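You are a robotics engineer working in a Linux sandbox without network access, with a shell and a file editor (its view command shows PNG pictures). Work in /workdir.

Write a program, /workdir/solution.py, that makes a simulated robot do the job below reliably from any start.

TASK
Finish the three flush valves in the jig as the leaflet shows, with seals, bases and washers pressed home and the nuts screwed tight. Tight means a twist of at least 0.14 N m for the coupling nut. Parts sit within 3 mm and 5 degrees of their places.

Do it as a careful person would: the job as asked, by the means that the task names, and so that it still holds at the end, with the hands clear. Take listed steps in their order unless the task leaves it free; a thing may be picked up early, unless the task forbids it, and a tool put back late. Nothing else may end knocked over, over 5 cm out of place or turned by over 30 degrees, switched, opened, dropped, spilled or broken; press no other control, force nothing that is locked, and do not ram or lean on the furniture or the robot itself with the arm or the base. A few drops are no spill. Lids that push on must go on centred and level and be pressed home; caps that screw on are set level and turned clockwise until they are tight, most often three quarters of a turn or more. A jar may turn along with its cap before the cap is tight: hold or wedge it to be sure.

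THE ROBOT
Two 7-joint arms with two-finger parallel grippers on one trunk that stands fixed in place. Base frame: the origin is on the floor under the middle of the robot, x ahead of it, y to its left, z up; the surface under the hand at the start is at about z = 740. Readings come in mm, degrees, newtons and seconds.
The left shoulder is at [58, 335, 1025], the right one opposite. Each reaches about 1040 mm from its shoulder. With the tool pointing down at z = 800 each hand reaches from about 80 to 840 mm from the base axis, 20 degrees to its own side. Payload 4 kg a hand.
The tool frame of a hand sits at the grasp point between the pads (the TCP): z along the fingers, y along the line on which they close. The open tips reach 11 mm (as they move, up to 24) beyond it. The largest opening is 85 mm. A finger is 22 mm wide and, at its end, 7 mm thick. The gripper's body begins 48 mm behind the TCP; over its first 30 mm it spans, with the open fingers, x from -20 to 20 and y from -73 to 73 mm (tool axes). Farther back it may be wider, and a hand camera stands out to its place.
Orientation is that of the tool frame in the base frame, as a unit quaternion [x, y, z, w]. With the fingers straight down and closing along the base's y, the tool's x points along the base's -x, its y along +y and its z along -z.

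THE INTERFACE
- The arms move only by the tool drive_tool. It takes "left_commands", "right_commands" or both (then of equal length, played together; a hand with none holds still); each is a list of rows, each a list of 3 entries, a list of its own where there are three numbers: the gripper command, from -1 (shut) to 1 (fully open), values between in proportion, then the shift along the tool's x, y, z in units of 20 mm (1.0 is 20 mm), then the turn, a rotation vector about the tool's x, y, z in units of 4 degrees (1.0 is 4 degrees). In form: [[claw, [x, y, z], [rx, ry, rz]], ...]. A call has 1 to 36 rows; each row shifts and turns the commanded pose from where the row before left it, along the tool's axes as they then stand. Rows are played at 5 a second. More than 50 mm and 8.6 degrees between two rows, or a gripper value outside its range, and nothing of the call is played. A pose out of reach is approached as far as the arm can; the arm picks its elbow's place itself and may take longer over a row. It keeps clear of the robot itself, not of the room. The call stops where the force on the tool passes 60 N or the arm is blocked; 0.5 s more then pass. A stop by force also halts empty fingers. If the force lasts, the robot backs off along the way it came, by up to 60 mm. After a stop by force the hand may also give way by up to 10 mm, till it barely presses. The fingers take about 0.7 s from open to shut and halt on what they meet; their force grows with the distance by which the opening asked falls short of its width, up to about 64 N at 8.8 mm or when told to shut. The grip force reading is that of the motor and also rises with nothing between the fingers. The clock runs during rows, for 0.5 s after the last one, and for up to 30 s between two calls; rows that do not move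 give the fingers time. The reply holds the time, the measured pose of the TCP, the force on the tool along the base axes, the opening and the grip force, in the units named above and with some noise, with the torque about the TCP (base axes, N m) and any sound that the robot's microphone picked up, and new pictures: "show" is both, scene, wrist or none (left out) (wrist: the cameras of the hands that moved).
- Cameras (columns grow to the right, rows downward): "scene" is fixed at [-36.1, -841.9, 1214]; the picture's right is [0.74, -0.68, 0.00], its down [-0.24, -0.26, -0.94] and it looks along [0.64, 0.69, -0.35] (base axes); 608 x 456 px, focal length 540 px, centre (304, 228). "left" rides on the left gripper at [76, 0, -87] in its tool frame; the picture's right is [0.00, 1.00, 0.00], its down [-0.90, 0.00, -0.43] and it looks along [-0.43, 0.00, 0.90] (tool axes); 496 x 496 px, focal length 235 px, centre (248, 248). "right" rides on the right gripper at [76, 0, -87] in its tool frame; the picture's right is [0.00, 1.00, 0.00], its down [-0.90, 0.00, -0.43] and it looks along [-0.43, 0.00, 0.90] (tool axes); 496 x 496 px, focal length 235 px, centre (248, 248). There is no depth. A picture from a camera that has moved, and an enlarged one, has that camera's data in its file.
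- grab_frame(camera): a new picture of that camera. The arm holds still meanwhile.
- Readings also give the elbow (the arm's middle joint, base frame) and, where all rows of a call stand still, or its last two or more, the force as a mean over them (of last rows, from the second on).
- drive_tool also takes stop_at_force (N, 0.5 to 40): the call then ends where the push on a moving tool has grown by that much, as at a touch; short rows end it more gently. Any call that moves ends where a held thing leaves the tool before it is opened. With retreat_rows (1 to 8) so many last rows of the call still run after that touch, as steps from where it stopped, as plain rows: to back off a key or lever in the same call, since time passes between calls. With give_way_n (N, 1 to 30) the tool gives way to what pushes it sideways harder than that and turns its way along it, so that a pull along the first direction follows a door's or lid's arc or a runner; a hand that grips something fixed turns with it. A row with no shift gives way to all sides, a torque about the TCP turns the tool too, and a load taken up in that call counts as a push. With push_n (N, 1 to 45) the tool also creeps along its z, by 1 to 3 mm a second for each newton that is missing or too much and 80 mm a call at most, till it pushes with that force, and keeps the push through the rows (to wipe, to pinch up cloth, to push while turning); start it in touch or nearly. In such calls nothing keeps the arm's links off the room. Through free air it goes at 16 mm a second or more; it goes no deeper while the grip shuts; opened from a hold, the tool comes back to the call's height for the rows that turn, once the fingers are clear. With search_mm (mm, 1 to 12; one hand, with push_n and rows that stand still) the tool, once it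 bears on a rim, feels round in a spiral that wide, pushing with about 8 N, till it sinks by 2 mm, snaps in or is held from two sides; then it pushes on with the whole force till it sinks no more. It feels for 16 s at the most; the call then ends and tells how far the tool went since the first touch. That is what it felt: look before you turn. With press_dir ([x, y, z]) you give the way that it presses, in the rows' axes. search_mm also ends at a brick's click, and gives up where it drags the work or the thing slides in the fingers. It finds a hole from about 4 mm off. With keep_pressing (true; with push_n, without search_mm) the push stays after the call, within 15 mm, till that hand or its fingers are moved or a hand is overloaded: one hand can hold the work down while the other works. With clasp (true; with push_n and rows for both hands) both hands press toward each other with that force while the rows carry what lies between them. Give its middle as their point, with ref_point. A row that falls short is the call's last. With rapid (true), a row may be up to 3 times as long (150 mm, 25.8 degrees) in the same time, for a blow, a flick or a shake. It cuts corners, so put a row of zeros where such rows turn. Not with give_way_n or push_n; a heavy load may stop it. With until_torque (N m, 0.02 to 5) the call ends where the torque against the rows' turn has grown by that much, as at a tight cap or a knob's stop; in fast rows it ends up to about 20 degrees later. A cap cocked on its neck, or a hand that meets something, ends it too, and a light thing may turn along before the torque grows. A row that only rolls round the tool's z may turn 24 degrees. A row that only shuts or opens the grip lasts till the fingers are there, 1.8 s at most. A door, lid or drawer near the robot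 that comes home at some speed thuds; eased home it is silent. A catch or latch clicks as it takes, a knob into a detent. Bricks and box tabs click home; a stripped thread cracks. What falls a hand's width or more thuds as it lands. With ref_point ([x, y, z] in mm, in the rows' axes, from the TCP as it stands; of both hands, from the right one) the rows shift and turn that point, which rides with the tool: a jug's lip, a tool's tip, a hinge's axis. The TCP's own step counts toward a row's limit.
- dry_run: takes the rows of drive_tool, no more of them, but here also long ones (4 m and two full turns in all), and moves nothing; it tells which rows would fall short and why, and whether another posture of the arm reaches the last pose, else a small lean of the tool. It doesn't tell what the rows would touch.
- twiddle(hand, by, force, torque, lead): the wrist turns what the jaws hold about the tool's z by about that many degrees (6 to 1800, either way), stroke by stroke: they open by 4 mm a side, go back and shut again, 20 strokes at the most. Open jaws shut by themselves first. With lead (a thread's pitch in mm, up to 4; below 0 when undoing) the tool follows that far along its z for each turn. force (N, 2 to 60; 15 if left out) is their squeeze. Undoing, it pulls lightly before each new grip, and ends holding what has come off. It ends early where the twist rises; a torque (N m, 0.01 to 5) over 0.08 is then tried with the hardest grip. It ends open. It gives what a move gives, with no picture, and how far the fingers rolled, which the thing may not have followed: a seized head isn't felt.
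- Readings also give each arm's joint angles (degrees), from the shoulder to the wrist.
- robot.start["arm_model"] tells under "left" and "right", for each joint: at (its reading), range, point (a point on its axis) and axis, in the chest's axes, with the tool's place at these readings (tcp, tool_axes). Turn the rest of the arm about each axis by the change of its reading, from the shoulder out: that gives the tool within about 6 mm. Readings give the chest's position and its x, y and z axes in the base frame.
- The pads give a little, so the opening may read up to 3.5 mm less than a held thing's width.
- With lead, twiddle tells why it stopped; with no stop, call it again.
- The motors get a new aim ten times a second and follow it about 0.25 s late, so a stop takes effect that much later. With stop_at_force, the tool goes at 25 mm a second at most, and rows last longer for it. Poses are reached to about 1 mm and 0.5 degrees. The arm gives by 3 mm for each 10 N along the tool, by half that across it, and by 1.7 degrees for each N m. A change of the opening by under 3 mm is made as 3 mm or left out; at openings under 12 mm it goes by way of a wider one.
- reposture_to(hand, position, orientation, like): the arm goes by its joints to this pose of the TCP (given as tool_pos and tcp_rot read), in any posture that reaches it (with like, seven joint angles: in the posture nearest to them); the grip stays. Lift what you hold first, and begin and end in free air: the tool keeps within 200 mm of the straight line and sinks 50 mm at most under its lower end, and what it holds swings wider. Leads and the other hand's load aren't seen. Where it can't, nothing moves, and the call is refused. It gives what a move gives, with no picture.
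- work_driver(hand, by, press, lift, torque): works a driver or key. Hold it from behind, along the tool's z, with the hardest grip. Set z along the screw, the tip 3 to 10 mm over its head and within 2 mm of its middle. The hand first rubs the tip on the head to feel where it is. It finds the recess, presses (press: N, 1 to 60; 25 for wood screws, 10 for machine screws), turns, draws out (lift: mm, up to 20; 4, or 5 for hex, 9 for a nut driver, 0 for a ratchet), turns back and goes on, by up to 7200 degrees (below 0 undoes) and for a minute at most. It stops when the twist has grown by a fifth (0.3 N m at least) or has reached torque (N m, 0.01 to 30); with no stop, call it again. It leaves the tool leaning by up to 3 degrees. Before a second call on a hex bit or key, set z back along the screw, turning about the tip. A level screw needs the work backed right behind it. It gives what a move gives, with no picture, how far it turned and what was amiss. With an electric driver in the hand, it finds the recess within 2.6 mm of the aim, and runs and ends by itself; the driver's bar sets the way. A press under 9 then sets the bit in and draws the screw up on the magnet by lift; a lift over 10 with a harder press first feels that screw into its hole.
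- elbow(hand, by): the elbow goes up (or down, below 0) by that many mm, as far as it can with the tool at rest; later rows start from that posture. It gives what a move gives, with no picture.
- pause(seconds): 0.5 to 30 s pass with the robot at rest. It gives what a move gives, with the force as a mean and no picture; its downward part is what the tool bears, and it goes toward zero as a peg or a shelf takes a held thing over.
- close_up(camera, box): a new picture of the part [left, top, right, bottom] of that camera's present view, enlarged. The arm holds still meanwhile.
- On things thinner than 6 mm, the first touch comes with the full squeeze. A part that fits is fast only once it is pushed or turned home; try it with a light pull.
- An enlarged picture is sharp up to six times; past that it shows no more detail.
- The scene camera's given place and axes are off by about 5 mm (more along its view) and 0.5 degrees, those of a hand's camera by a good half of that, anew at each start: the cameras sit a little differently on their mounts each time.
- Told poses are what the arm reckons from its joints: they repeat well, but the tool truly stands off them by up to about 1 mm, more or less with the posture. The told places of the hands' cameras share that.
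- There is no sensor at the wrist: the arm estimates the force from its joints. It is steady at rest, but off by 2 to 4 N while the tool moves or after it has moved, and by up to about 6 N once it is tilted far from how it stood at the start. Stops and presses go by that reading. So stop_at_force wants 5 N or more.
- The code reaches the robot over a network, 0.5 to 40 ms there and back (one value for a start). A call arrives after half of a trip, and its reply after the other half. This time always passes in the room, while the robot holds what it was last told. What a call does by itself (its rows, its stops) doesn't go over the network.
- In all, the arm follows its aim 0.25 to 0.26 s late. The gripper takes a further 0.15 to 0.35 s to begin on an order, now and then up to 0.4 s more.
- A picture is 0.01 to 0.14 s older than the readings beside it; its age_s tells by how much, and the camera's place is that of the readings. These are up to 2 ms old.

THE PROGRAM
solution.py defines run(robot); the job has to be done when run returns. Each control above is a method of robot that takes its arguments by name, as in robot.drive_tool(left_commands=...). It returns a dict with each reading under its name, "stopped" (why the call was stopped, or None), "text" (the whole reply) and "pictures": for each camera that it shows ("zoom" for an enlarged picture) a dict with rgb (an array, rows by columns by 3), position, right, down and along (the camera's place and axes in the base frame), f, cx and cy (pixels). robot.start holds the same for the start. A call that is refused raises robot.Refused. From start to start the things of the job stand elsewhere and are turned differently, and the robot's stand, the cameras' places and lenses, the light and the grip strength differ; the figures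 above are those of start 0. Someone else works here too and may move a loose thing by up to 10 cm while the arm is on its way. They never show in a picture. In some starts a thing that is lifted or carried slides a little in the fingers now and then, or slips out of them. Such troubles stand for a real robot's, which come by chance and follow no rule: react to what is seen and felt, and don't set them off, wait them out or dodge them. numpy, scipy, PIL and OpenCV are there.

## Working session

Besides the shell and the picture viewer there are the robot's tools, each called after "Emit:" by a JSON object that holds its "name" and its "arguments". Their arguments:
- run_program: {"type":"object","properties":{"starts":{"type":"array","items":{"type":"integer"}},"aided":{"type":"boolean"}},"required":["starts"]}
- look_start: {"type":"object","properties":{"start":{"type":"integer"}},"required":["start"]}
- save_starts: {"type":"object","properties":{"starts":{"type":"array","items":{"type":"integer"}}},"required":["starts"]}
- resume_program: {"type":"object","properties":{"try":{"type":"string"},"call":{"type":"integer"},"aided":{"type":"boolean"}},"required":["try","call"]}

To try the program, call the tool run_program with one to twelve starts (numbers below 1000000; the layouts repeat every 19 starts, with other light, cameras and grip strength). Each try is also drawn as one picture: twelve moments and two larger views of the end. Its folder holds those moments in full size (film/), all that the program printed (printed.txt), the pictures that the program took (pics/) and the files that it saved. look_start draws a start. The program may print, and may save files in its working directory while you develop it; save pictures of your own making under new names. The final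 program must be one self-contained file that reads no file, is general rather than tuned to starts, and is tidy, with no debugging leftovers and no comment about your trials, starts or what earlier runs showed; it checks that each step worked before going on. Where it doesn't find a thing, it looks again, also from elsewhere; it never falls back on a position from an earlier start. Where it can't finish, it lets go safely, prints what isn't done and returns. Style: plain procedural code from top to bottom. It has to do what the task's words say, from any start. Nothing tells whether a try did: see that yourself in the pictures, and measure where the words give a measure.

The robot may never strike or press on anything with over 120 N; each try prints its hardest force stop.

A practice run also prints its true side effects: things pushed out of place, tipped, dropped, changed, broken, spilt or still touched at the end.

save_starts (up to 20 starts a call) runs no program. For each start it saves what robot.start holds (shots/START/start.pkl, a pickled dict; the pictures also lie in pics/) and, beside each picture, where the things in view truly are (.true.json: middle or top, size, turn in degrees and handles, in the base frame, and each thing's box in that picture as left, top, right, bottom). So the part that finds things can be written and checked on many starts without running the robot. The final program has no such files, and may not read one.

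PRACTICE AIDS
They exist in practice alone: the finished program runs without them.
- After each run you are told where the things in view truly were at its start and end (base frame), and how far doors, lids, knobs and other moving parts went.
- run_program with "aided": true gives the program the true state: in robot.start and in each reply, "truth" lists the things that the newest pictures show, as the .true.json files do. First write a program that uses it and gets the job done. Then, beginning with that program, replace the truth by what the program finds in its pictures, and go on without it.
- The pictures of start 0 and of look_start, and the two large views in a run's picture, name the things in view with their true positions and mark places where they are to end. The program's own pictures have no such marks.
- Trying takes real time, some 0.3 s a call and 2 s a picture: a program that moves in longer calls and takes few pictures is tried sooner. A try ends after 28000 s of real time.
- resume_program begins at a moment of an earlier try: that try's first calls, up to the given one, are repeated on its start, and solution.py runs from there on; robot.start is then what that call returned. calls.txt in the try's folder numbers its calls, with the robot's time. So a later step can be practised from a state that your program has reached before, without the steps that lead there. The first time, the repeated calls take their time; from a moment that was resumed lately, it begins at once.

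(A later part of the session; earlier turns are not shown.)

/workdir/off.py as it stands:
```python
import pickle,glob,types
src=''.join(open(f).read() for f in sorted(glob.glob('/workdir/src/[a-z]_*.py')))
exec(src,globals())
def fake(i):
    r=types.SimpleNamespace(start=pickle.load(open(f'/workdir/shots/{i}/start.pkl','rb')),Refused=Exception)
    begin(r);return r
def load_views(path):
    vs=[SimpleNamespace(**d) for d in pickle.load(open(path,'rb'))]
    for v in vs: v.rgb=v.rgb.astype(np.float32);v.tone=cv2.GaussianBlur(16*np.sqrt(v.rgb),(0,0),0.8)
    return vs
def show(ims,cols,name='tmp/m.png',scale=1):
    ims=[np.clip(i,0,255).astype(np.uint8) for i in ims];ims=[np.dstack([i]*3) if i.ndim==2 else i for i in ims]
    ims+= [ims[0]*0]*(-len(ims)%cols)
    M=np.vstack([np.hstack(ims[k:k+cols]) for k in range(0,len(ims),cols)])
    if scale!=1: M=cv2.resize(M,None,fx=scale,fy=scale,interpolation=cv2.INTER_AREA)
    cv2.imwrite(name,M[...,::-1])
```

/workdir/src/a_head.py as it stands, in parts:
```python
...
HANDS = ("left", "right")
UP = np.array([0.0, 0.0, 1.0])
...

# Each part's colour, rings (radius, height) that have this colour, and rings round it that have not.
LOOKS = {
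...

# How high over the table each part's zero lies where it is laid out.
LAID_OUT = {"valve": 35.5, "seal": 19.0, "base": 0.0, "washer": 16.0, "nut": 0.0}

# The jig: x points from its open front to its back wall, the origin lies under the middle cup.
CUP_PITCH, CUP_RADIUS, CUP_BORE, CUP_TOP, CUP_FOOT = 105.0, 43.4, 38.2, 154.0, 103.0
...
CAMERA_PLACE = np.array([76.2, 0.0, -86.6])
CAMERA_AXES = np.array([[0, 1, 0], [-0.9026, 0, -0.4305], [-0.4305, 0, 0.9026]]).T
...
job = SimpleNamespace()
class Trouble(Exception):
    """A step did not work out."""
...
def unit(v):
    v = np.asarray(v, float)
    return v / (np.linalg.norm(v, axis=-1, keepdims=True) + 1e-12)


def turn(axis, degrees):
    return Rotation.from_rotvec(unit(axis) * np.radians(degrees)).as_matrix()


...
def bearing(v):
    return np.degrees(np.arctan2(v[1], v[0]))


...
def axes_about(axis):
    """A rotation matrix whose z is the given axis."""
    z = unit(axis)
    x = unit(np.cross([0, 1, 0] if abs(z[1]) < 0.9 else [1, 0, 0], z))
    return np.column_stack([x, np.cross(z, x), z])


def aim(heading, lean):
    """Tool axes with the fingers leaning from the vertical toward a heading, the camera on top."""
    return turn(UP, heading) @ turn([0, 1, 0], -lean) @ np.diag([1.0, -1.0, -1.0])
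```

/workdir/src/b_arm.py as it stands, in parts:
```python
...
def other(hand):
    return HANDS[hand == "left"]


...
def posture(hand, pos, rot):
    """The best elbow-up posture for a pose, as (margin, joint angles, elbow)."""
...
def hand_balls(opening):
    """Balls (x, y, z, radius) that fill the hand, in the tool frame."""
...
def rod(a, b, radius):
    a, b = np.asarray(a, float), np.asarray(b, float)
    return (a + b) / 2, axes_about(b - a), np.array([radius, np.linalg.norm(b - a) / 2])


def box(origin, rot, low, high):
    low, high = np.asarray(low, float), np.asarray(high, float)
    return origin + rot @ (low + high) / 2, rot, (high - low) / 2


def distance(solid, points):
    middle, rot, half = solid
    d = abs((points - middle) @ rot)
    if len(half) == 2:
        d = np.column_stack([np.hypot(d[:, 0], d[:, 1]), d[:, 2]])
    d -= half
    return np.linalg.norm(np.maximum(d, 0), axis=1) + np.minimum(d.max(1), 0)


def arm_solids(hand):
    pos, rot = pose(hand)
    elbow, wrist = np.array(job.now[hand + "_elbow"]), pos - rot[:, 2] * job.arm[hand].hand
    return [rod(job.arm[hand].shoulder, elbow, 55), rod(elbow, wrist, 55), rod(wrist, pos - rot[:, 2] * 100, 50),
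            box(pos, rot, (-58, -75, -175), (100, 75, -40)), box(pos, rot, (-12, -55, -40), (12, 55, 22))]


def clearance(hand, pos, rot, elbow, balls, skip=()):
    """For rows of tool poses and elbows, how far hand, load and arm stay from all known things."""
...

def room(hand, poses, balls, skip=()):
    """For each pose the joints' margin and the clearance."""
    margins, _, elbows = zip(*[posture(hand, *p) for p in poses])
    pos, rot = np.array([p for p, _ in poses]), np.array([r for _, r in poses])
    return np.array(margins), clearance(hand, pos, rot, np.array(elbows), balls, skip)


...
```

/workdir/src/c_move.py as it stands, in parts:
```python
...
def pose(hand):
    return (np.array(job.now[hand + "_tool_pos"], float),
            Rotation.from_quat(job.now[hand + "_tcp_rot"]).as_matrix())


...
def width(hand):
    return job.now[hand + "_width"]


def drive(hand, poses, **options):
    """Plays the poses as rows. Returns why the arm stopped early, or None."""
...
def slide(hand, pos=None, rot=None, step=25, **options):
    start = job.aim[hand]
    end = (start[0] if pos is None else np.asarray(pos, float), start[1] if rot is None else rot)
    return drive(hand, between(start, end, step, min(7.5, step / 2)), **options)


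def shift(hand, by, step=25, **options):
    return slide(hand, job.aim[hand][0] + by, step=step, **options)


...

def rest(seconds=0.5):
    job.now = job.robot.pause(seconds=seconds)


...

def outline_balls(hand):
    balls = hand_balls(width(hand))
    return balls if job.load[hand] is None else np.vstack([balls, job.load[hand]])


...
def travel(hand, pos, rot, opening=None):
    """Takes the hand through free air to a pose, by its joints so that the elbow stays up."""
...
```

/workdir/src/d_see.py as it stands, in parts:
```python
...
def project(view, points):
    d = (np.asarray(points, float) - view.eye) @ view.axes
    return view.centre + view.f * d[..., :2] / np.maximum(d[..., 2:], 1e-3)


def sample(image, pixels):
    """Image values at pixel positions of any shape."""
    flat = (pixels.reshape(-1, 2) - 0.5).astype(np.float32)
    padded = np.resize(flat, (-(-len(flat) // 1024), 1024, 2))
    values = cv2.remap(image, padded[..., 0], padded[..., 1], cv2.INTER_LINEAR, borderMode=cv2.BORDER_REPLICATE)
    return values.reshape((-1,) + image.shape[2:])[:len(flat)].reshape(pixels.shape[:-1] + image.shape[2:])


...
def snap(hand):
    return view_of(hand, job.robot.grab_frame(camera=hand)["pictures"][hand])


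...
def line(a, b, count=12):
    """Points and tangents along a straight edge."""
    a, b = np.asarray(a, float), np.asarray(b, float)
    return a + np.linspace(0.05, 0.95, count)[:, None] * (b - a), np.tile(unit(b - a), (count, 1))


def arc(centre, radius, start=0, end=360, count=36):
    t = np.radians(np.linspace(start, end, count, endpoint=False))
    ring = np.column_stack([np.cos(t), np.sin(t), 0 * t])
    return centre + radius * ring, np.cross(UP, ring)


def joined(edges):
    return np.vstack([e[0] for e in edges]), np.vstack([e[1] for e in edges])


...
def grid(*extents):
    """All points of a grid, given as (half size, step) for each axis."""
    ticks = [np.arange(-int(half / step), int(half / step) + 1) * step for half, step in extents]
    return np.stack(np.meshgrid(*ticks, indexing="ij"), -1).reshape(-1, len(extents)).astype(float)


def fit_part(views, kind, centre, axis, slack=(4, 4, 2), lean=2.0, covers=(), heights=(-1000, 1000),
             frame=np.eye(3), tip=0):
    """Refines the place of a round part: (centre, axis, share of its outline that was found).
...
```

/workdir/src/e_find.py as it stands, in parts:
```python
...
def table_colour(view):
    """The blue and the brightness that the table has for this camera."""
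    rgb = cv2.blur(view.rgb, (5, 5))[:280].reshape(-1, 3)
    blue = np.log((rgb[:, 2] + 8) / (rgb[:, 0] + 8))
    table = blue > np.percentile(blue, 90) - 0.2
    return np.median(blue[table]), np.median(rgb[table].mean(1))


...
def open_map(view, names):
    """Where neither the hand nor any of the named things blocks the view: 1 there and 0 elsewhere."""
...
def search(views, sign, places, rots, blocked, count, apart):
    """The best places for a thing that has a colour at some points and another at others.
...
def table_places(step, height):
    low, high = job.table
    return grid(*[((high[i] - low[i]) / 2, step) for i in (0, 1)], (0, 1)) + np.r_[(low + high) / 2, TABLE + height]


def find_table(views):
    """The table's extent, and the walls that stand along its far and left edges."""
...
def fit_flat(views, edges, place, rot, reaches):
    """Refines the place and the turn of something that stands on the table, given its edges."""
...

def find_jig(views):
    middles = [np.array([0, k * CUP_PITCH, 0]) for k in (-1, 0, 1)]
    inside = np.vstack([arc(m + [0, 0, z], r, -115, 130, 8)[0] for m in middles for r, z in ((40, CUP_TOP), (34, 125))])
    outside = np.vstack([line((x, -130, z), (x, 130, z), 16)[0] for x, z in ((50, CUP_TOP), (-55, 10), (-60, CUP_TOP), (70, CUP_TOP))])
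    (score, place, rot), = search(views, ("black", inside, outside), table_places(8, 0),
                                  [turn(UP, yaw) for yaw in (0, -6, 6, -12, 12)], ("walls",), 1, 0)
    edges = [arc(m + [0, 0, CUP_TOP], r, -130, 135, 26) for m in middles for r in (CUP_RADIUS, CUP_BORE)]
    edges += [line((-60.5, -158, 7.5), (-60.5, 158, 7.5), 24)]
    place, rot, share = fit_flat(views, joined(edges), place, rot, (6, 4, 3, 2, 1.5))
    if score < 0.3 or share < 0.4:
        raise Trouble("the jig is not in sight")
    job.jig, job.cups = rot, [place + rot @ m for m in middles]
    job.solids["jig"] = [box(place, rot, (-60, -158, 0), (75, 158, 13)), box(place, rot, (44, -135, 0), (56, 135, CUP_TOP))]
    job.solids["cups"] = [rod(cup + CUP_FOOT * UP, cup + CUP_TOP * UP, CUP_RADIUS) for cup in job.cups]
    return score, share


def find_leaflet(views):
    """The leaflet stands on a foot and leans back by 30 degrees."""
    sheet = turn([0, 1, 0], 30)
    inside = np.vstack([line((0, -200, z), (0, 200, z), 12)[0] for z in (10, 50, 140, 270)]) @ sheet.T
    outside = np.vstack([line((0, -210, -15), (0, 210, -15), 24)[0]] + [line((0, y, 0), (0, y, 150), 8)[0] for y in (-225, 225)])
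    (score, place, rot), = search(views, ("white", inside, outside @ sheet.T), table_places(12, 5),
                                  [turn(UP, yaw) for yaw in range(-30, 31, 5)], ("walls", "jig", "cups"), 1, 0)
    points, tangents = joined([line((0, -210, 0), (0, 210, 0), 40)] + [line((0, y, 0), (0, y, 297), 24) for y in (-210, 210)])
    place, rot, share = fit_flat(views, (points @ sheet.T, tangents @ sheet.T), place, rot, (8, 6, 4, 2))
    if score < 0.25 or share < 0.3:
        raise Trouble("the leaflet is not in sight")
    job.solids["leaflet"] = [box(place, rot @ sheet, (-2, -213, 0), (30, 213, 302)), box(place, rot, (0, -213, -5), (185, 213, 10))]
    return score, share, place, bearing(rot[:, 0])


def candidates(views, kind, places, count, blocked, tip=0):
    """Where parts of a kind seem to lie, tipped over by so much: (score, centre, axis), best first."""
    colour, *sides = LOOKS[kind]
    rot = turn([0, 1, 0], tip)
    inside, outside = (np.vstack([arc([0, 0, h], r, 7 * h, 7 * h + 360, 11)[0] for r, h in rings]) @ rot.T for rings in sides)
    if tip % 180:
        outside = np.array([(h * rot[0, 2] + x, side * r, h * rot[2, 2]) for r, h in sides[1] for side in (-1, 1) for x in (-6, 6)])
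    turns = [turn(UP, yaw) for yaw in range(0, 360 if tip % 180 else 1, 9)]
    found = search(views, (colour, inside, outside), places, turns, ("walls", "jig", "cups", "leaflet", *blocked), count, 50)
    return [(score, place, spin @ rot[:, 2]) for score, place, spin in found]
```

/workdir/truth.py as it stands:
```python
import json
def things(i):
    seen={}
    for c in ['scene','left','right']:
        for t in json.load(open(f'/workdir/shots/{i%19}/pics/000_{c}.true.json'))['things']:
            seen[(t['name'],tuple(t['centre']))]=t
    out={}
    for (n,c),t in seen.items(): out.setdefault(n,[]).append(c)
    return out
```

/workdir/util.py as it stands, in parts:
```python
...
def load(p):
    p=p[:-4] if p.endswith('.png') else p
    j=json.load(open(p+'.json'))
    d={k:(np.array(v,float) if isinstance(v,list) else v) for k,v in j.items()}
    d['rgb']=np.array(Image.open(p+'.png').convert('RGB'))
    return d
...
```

```bash
cd /workdir && python3 - <<'E'
s=open('src/a_head.py').read()
s=s.replace('''# How high over the table each part's zero lies where it is laid out.
LAID_OUT = {"valve": 35.5, "seal": 19.0, "base": 0.0, "washer": 16.0, "nut": 0.0}
''','''# The parts in the leaflet's order. Heights count from the zero of the part's profile.
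#   laid: its height over the table, and tip: its angle to the vertical, as it is laid out
#   home: its height over the valve's middle when assembled; bulk: cylinders (radius, from, to) that hold it
#   at: the height where it is gripped; pads: the same point in the tool frame
#   open, shut: the openings asked for before and in the grip; size: its width in the grip
#   frame: the radius of a picture that shows it; sure: the least share of its outline that must be found
PART = {
    "valve": SimpleNamespace(laid=35.5, tip=86.5, home=0, at=33, pads=(0, 0, 0), open=85, shut=55, size=68.5, frame=85,
                             sure=0.45, bulk=[(35, -60, 46), (39, 46, 59), (10, 59, 80), (15, -159, -60)]),
    "seal": SimpleNamespace(laid=19, tip=0, home=75.7, at=1.5, pads=(-2, 0, 12.5), open=75, shut=48, size=58, frame=45,
                            sure=0.55, bulk=[(29, 0, 4)]),
    "base": SimpleNamespace(laid=0, tip=0, home=51.5, at=62, pads=(0, 0, 6), open=70, shut=0, size=46.4, frame=55,
                            sure=0.5, bulk=[(39, 0, 35), (23, 35, 83)]),
    "washer": SimpleNamespace(laid=16, tip=0, home=86.5, at=3, pads=(-3, 0, 14.8), open=78, shut=50, size=64, frame=45,
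                              sure=0.45, bulk=[(32, 0, 6)]),
    "nut": SimpleNamespace(laid=0, tip=0, home=123.5, at=13, pads=(-1, 0, 11.5), open=78, shut=0, size=58, frame=42,
                           sure=0.42, bulk=[(29, 0, 20)]),
}

# A valve in its cup: the heights over the table of its middle and of the seat that it can tip on.
VALVE_HEIGHT, SEAT_HEIGHT = 169.5, 115.0
''')
open('src/a_head.py','w').write(s)

s=open('src/b_arm.py').read()
i=s.index('def room(')
s=s[:i]+'''def rate(hand, poses, balls, skip=(), gap=12):
    """How good each pose is, by the joints' margin and the clearance. Poses that cannot be taken get below -50."""
    margins, _, elbows = zip(*[posture(hand, *p) for p in poses])
    pos, rot, margins = np.array([p for p, _ in poses]), np.array([r for _, r in poses]), np.array(margins)
    gaps = clearance(hand, pos, rot, np.array(elbows), balls, skip)
    return np.minimum(margins - 20, 0) + 2 * np.minimum(gaps - gap, 0) - 100 * ((margins < 4) | (gaps < 1))


def rate_all(hand, groups, balls, skip=(), gap=12):
    """The rating of the worst pose in each group."""
    return rate(hand, [p for group in groups for p in group], balls, skip, gap).reshape(len(groups), -1).min(1)
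'''
s=s.replace('''def distance(solid, points):''','''def part_solids(kind, centre, axis):
    return [rod(centre + low * axis, centre + high * axis, radius) for radius, low, high in PART[kind].bulk]


def part_balls(kind, centre, axis):
    """Small balls all over a part. A carried valve's stem slides out, and its loop stands off."""
    bulk = PART[kind].bulk + [(45, -191, -135)] * (kind == "valve")
    rings = [arc([0, 0, h], radius - 3, count=10)[0] for radius, low, high in bulk
             for h in np.linspace(low + 3, high - 3, 1 + int((high - low) / 18))]
    points = centre + np.vstack(rings) @ axes_about(axis).T
    return np.column_stack([points, np.full(len(points), 3.0)])


def distance(solid, points):''')
open('src/b_arm.py','w').write(s)

s=open('src/c_move.py').read()
s=s.replace('''def outline_balls(hand):
    balls = hand_balls(width(hand))
    return balls if job.load[hand] is None else np.vstack([balls, job.load[hand]])
''','''def outline_balls(hand):
    balls, held = hand_balls(width(hand)), job.held[hand]
    return np.vstack([balls, part_balls(held.kind, held.centre, held.axis)]) if held else balls
''')
s=s.replace('''def rest(seconds=0.5):''','''def glide(hand, pos=None, rot=None, step=25):
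    """A short straight move that has to get there."""
    if slide(hand, pos, rot, step):
        raise Trouble(f"the {hand} hand was stopped short")


def settle(hand, pos, rot):
    """Goes the last bit to a pose and takes out what the arm falls short by."""
    glide(hand, pos, rot, 6)
    miss = pos - pose(hand)[0]
    if np.linalg.norm(miss) > 0.5:
        shift(hand, miss)


def revolve(hand, centre, axis, degrees, feed=0.0, step=7.5, **options):
    """Turns the hand about an axis and shifts it along the axis by feed."""
    pos, rot = job.aim[hand]
    count = max(1, int(np.ceil(abs(degrees) / step)))
    spins = [(turn(axis, degrees * t), feed * t) for t in np.arange(1, count + 1) / count]
    return drive(hand, [(centre + spin @ (pos - centre) + axis * along, spin @ rot) for spin, along in spins], **options)


def heard(sound):
    return any(row.startswith("heard:") and sound in row for row in job.now["text"].splitlines())


def rest(seconds=0.5):''')
open('src/c_move.py','w').write(s)

s=open('src/e_find.py').read()
i=s.index('def find_jig');j=s.index('def find_leaflet')
s=s[:i]+'''def fit_jig(views, place, rot, reaches):
    """The cups' places as these views show them, and the jig's axes."""
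    middles = [np.array([0, k * CUP_PITCH, 0]) for k in (-1, 0, 1)]
    edges = [arc(m + CUP_TOP * UP, r, -130, 135, 40) for m in middles for r in (CUP_RADIUS, CUP_BORE)]
    edges += [line((-60.5, -158, 7.5), (-60.5, 158, 7.5), 24)]
    place, rot, share = fit_flat(views, joined(edges), place, rot, reaches)
    if share < 0.4:
        raise Trouble("the jig is not in sight")
    return [place + rot @ m for m in middles], rot


def find_jig(views):
    inside = np.vstack([arc([0, k * CUP_PITCH, z], r, -115, 130, 8)[0] for k in (-1, 0, 1) for r, z in ((40, CUP_TOP), (34, 125))])
    outside = np.vstack([line((x, -130, z), (x, 130, z), 16)[0] for x, z in ((50, CUP_TOP), (-55, 10), (-60, CUP_TOP), (70, CUP_TOP))])
    (_, place, rot), = search(views, ("black", inside, outside), table_places(8, 0),
                              [turn(UP, yaw) for yaw in (0, -6, 6, -12, 12)], ("walls",), 1, 0)
    cups, rot = fit_jig(views, place, rot, (6, 4, 3, 2, 1.5))
    job.front = bearing(-rot[:, 0])
    job.stacks = [SimpleNamespace(name=f"{side} valve", cup={hand: cup for hand in HANDS}, parts=[],
                                  centre=cup + VALVE_HEIGHT * UP, axis=UP) for side, cup in zip(("right", "middle", "left"), cups)]
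    job.solids["jig"] = [box(cups[1], rot, (-61, -158, 0), (75, 158, 11)), box(cups[1], rot, (43, -135, 0), (56, 135, CUP_TOP))]
    job.solids["cups"] = [rod(cup + CUP_FOOT * UP, cup + CUP_TOP * UP, CUP_RADIUS) for cup in cups]


'''+s[j:]
s=s.replace('''    return score, share, place, bearing(rot[:, 0])
''','')
s+='''

def fit_loop(view, centre, axis, toward, span):
    """The direction in which a valve's loop stands off its stem, looked for within span of toward."""
    def outline(degrees):
        out = unit(turn(axis, degrees) @ (toward - axis * (toward @ axis)))
        bars = [line(*[centre + r * out + h * axis for r, h in ends], 14) for ends in zip(LOOP, LOOP[1:])]
        return out, joined(bars)[0]

    light, free = cv2.GaussianBlur(view.rgb.mean(2), (0, 0), 1.0), open_map(view, ())
    rings = arc(np.zeros(3), 1, count=8)[0][:4] @ view.axes.T
    guesses = []
    for degrees in grid((span, 1.0))[:, 0]:
        out, points = outline(degrees)
        on, *beside = (sample(light, project(view, points[:, None] + side * 4.0 * rings)) for side in (0, 1, -1))
        ridge = np.clip(np.minimum(on - beside[0], on - beside[1]).max(1) / (on[:, 0] + 10), 0, 0.25)
        guesses.append((4 * np.mean(ridge * sample(free, project(view, points))), out))
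    merits = np.array([merit for merit, _ in guesses])
    return unit(sum(out for merit, out in guesses if merit > 0.9 * merits.max()) + 1e-9), merits.max()


# ---------------------------------------------------------------- keeping track of the parts

def note_solids():
    """Enters the loose parts and the valves in the jig as things to keep clear of."""
    job.solids = {name: solids for name, solids in job.solids.items() if name in ("walls", "jig", "cups", "leaflet", "bars")}
    for number, part in enumerate(job.loose):
        part.name = f"{part.kind} {number}"
        job.solids[part.name] = part_solids(part.kind, part.centre, part.axis)
    for stack in job.stacks:
        job.solids[stack.name] = [solid for kind in stack.parts for solid in part_solids(*placed(stack, kind))]


def placed(stack, kind):
    return kind, stack.centre + PART[kind].home * stack.axis, stack.axis


def missing(kind):
    """How many parts of a kind are neither in the jig nor in a hand."""
    return 3 - sum(kind in stack.parts for stack in job.stacks) - sum(bool(held) and held.kind == kind for held in job.held.values())


def in_sight(view, part, blocked):
    points = part_balls(part.kind, part.centre, part.axis)[:, :3]
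    return sample(open_map(view, blocked), np.clip(project(view, points), -9, 9000)).mean()


def take_stock(views, near=None):
    """Brings the list of loose parts up to date with these views, all over the table or round one place."""
    fixed = ["walls", "jig", "cups", "leaflet"] + [stack.name for stack in job.stacks]
    for kind in ("valve", "base", "nut", "seal", "washer"):
        spec, found = PART[kind], []
        known = [part for part in job.loose if part.kind == kind]
        blocked = fixed + [part.name for part in job.loose if part.kind != kind and part.kind in ("valve", "base") and kind != "valve"]
        places = table_places(8 if kind == "valve" else 4, spec.laid)
        places = places if near is None else places[np.linalg.norm(places - near, axis=1) < 260]
        for score, centre, axis in candidates(views, kind, places, 5, blocked, spec.tip) if missing(kind) else ():
            part = SimpleNamespace(kind=kind, centre=centre, axis=axis)
            view = max(views, key=lambda v: in_sight(v, part, blocked) - np.linalg.norm(v.eye - centre) / 1500)
            if score > 0.45 and len(found) < missing(kind) and in_sight(view, part, blocked) > 0.6:
                part.centre, tilted, share = fit_part([view], kind, centre, axis, (6, 6, 0.1), 3 if spec.tip else 0.1)
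                part.axis = turn(UP, bearing(tilted) - bearing(axis)) @ axis
                if share > spec.sure and all(np.linalg.norm(part.centre - one.centre) > 45 for one in found):
                    found.append(part)
        for part in known:
            unseen = max(in_sight(view, part, blocked) for view in views) < 0.95
            unseen |= near is not None and np.linalg.norm(part.centre - near) > 240
            if unseen and all(np.linalg.norm(part.centre - one.centre) > 45 for one in found):
                found.append(part)
        job.loose = [part for part in job.loose if part.kind != kind] + found[:missing(kind)]
        note_solids()
    washers = np.array([part.centre for part in job.loose if part.kind == "washer"])
    if len(washers) == 3:
        job.bars = turn(UP, bearing(np.linalg.svd(washers - washers.mean(0))[2][0]))
    job.solids["bars"] = [box(centre, job.bars, (-42, -19, -10), (42, 19, 0)) for centre in washers]


def viewpoint(hand, point, distances, headings, leans, skip=()):
    """The best pose from which the hand's camera has a free sight of a point. The first of each choice is preferred."""
    sight = CAMERA_AXES @ unit([0, -0.15, 1])
    options = [(d, h, lean) for d in distances for h in headings for lean in leans]
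    poses = [(point - aim(h, lean) @ (CAMERA_PLACE + d * sight), aim(h, lean)) for d, h, lean in options]
    merits = rate(hand, poses, outline_balls(hand), gap=30)
    merits -= abs(np.array(options) - options[0]) @ [0.03, 0.08, 0.15]
    rays = np.array([point - np.linspace(45, d, 16)[:, None] * (aim(h, lean) @ sight) for d, h, lean in options])
    for name, solids in {**job.solids, "arm": arm_solids(other(hand))}.items():
        for solid in () if name in skip else solids:
            merits -= np.clip(15 - distance(solid, rays.reshape(-1, 3)).reshape(len(rays), -1).min(1), 0, 30)
    if merits.max() < -95:
        raise Trouble(f"the {hand} hand finds no place to look from")
    return poses[merits.argmax()]


def around(middle, reach, step):
    """Values about a middle one, which comes first."""
    return sorted(middle + grid((reach, step))[:, 0], key=lambda value: abs(value - middle))


def park(hand):
    side = 1 if hand == "left" else -1
    travel(hand, np.array([430, 440 * side, 1100]), aim(0, 18))


def survey(views):
    """Looks over the whole table with both hands."""
    for hand in HANDS:
        park(hand)
        rest()
        views.append(snap(hand))
    for hand, pos, rot in (("left", (610, 130, 1130), aim(-20, 25)), ("right", (660, -200, 1130), aim(15, 25))):
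        travel(hand, pos, rot)
        rest()
        views.append(snap(hand))
        if hand == "left":
            park(hand)
    return views
'''
s=s.replace('("walls", "jig", "cups", "leaflet", *blocked), count, 50)','blocked, count, 50)')
open('src/e_find.py','w').write(s)
s=open('src/a_head.py').read()
s=s.replace('''# Each part's colour,''','''# The middle line of the loop on the valve's stem, as (radius, height).
LOOP = [(17, -136.5), (43, -136.5), (43, -153), (17, -153)]

# Each part's colour,''')
open('src/a_head.py','w').write(s)
E
cat > t10.py <<'E'
exec(open('off.py').read());import time,sys,os
from truth import things
NAME=dict(valve='unsealed flush valve',seal='orange seal',base='valve base',washer='rubber washer',nut='coupling nut')
os.makedirs('tmp/o',exist_ok=True)
for i in range(6):
    fake(i);vs=load_views(f'runs/025_start{i}/views.pkl');T=things(i)
    job.table_colour={v.hand:table_colour(v) for v in vs[:2]};vs=[vs[k] for k in [0,1,2,3,4,7]]
    job.held={h:None for h in HANDS};job.loose=[];job.bars=np.eye(3)
    os.chdir('tmp/o')
    t=time.time();find_table(vs);find_jig(vs);find_leaflet(vs);take_stock(vs)
    os.chdir('../..')
    print('==',i,'%.1f'%(time.time()-t),[(p.kind,'%.1f'%min(np.linalg.norm(p.centre[:2]-q[:2]) for q in np.array(T[NAME[p.kind]]))) for p in job.loose])
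    for p in job.loose[:3]:
        o,m=fit_loop(vs[2],p.centre,p.axis,UP,130);print(o*100,'%.1f %.2f'%(np.degrees(np.arcsin(o[2])),m))
E
python3 t10.py | grep -v "^\[0|" ; python3 t10.py | grep "^\[0|" | awk '{print $3,$(NF-1)}' | sort | awk '{a[$1]=a[$1]" "$2}END{for(k in a)print k,a[k]}'
```

```text
== 0 11.2 [('valve', '1.3'), ('valve', '1.2'), ('valve', '3.1'), ('base', '1.4'), ('base', '1.2'), ('base', '1.1'), ('nut', '4.0'), ('nut', '1.0'), ('nut', '1.1'), ('seal', '0.7'), ('seal', '0.8'), ('seal', '0.8'), ('washer', '1.3'), ('washer', '2.1'), ('washer', '1.6')]
[ -4.7 -99.4  -9.6] -5.5 0.61
[   0.1 -100.     1. ] 0.6 0.38
[  6.5 -89.7 -43.8] -25.9 0.58
== 1 11.4 [('valve', '0.9'), ('valve', '0.8'), ('valve', '1.9'), ('base', '1.1'), ('base', '0.4'), ('base', '2.3'), ('nut', '1.6'), ('nut', '1.8'), ('nut', '1.0'), ('seal', '0.7'), ('seal', '2.0'), ('seal', '0.5'), ('washer', '1.4'), ('washer', '1.8'), ('washer', '1.0')]
[ -3.  -93.9 -34.1] -20.0 0.61
[  2.1 -92.7 -37.4] -22.0 0.51
[-5.3 99.6  7. ] 4.0 0.01
== 2 10.8 [('valve', '0.8'), ('valve', '0.7'), ('valve', '0.8'), ('base', '1.6'), ('base', '0.8'), ('base', '1.5'), ('nut', '1.7'), ('nut', '1.6'), ('nut', '1.6'), ('seal', '3.4'), ('seal', '3.1'), ('seal', '1.6'), ('washer', '1.4'), ('washer', '2.2'), ('washer', '1.8')]
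[  2.6 -91.7 -39.8] -23.5 0.39
[ -3.  -95.6 -29.2] -17.0 0.57
[  7.8 -89.2 -44.5] -26.4 0.41
== 3 11.4 [('valve', '0.8'), ('valve', '0.7'), ('valve', '1.8'), ('base', '1.4'), ('base', '1.5'), ('base', '1.0'), ('nut', '1.2'), ('nut', '1.7'), ('nut', '1.1'), ('seal', '1.6'), ('seal', '1.3'), ('seal', '0.8'), ('washer', '0.4'), ('washer', '1.2'), ('washer', '1.4')]
[ -3.1 -95.1 -30.8] -18.0 0.53
[  2.1 -93.  -36.6] -21.5 0.39
[ -2.3  94.  -34.1] -20.0 0.01
== 4 11.8 [('valve', '1.2'), ('valve', '1.2'), ('valve', '1.7'), ('base', '1.5'), ('base', '2.6'), ('base', '1.6'), ('nut', '2.4'), ('nut', '2.0'), ('nut', '2.0'), ('seal', '2.3'), ('seal', '4.9'), ('seal', '2.4'), ('washer', '2.2'), ('washer', '3.1'), ('washer', '1.0')]
[  2.2 -93.4 -35.8] -21.0 0.29
[  7.5 -90.4 -42.2] -25.0 0.31
[ -3.7 -98.8 -14.8] -8.5 0.43
== 5 12.0 [('valve', '1.7'), ('valve', '1.5'), ('valve', '2.0'), ('base', '1.4'), ('base', '1.4'), ('base', '2.4'), ('nut', '0.5'), ('nut', '2.7'), ('nut', '1.9'), ('seal', '2.3'), ('seal', '3.5'), ('seal', '3.8'), ('washer', '2.4'), ('washer', '3.1'), ('washer', '2.7')]
[ -3.2 -94.5 -32.5] -19.0 0.52
[  1.9 -92.1 -39. ] -23.0 0.41
washer  0.95 0.97 0.97 0.98 0.98 0.99 0.99 0.99 0.99 1.00 1.00 1.00 1.00 1.00 1.00 1.00 1.00 1.00
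nut  0.90 0.91 0.92 0.93 0.93 0.93 0.94 0.94 0.95 0.95 0.97 0.97 0.97 0.98 0.98 0.98 0.99 1.00
base  0.79 0.80 0.82 0.82 0.83 0.83 0.83 0.84 0.84 0.85 0.86 0.86 0.88 0.89 0.89 0.90 0.92 0.92
seal  0.87 0.88 0.89 0.89 0.90 0.91 0.91 0.92 0.93 0.96 0.96 0.96 0.97 0.99 1.00 1.00 1.00 1.00
valve  0.82 0.83 0.86 0.88 0.89 0.91 0.91 0.92 0.92 0.92 0.92 0.93 0.93 0.94 0.94 0.94 0.95 0.96Traceback (most recent call last):
  File "/workdir/t10.py", line 14, in <module>
    o,m=fit_loop(vs[2],p.centre,p.axis,UP,130);print(o*100,'%.1f %.2f'%(np.degrees(np.arcsin(o[2])),m))
        ~~~~~~~~^^^^^^^^^^^^^^^^^^^^^^^^^^^^^^
  File "<string>", line 894, in fit_loop
  File "<string>", line 101, in unit
    return sqrt(add.reduce(s, axis=axis, keepdims=keepdims))
                ~~~~~~~~~~^^^^^^^^^^^^^^^^^^^^^^^^^^^^^^^^^
numpy.exceptions.AxisError: axis -1 is out of bounds for array of dimension 0
Traceback (most recent call last):
  File "/workdir/t10.py", line 14, in <module>
    o,m=fit_loop(vs[2],p.centre,p.axis,UP,130);print(o*100,'%.1f %.2f'%(np.degrees(np.arcsin(o[2])),m))
        ~~~~~~~~^^^^^^^^^^^^^^^^^^^^^^^^^^^^^^
  File "<string>", line 894, in fit_loop
  File "<string>", line 101, in unit
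numpy.exceptions.AxisError: axis -1 is out of bounds for array of dimension 0
```

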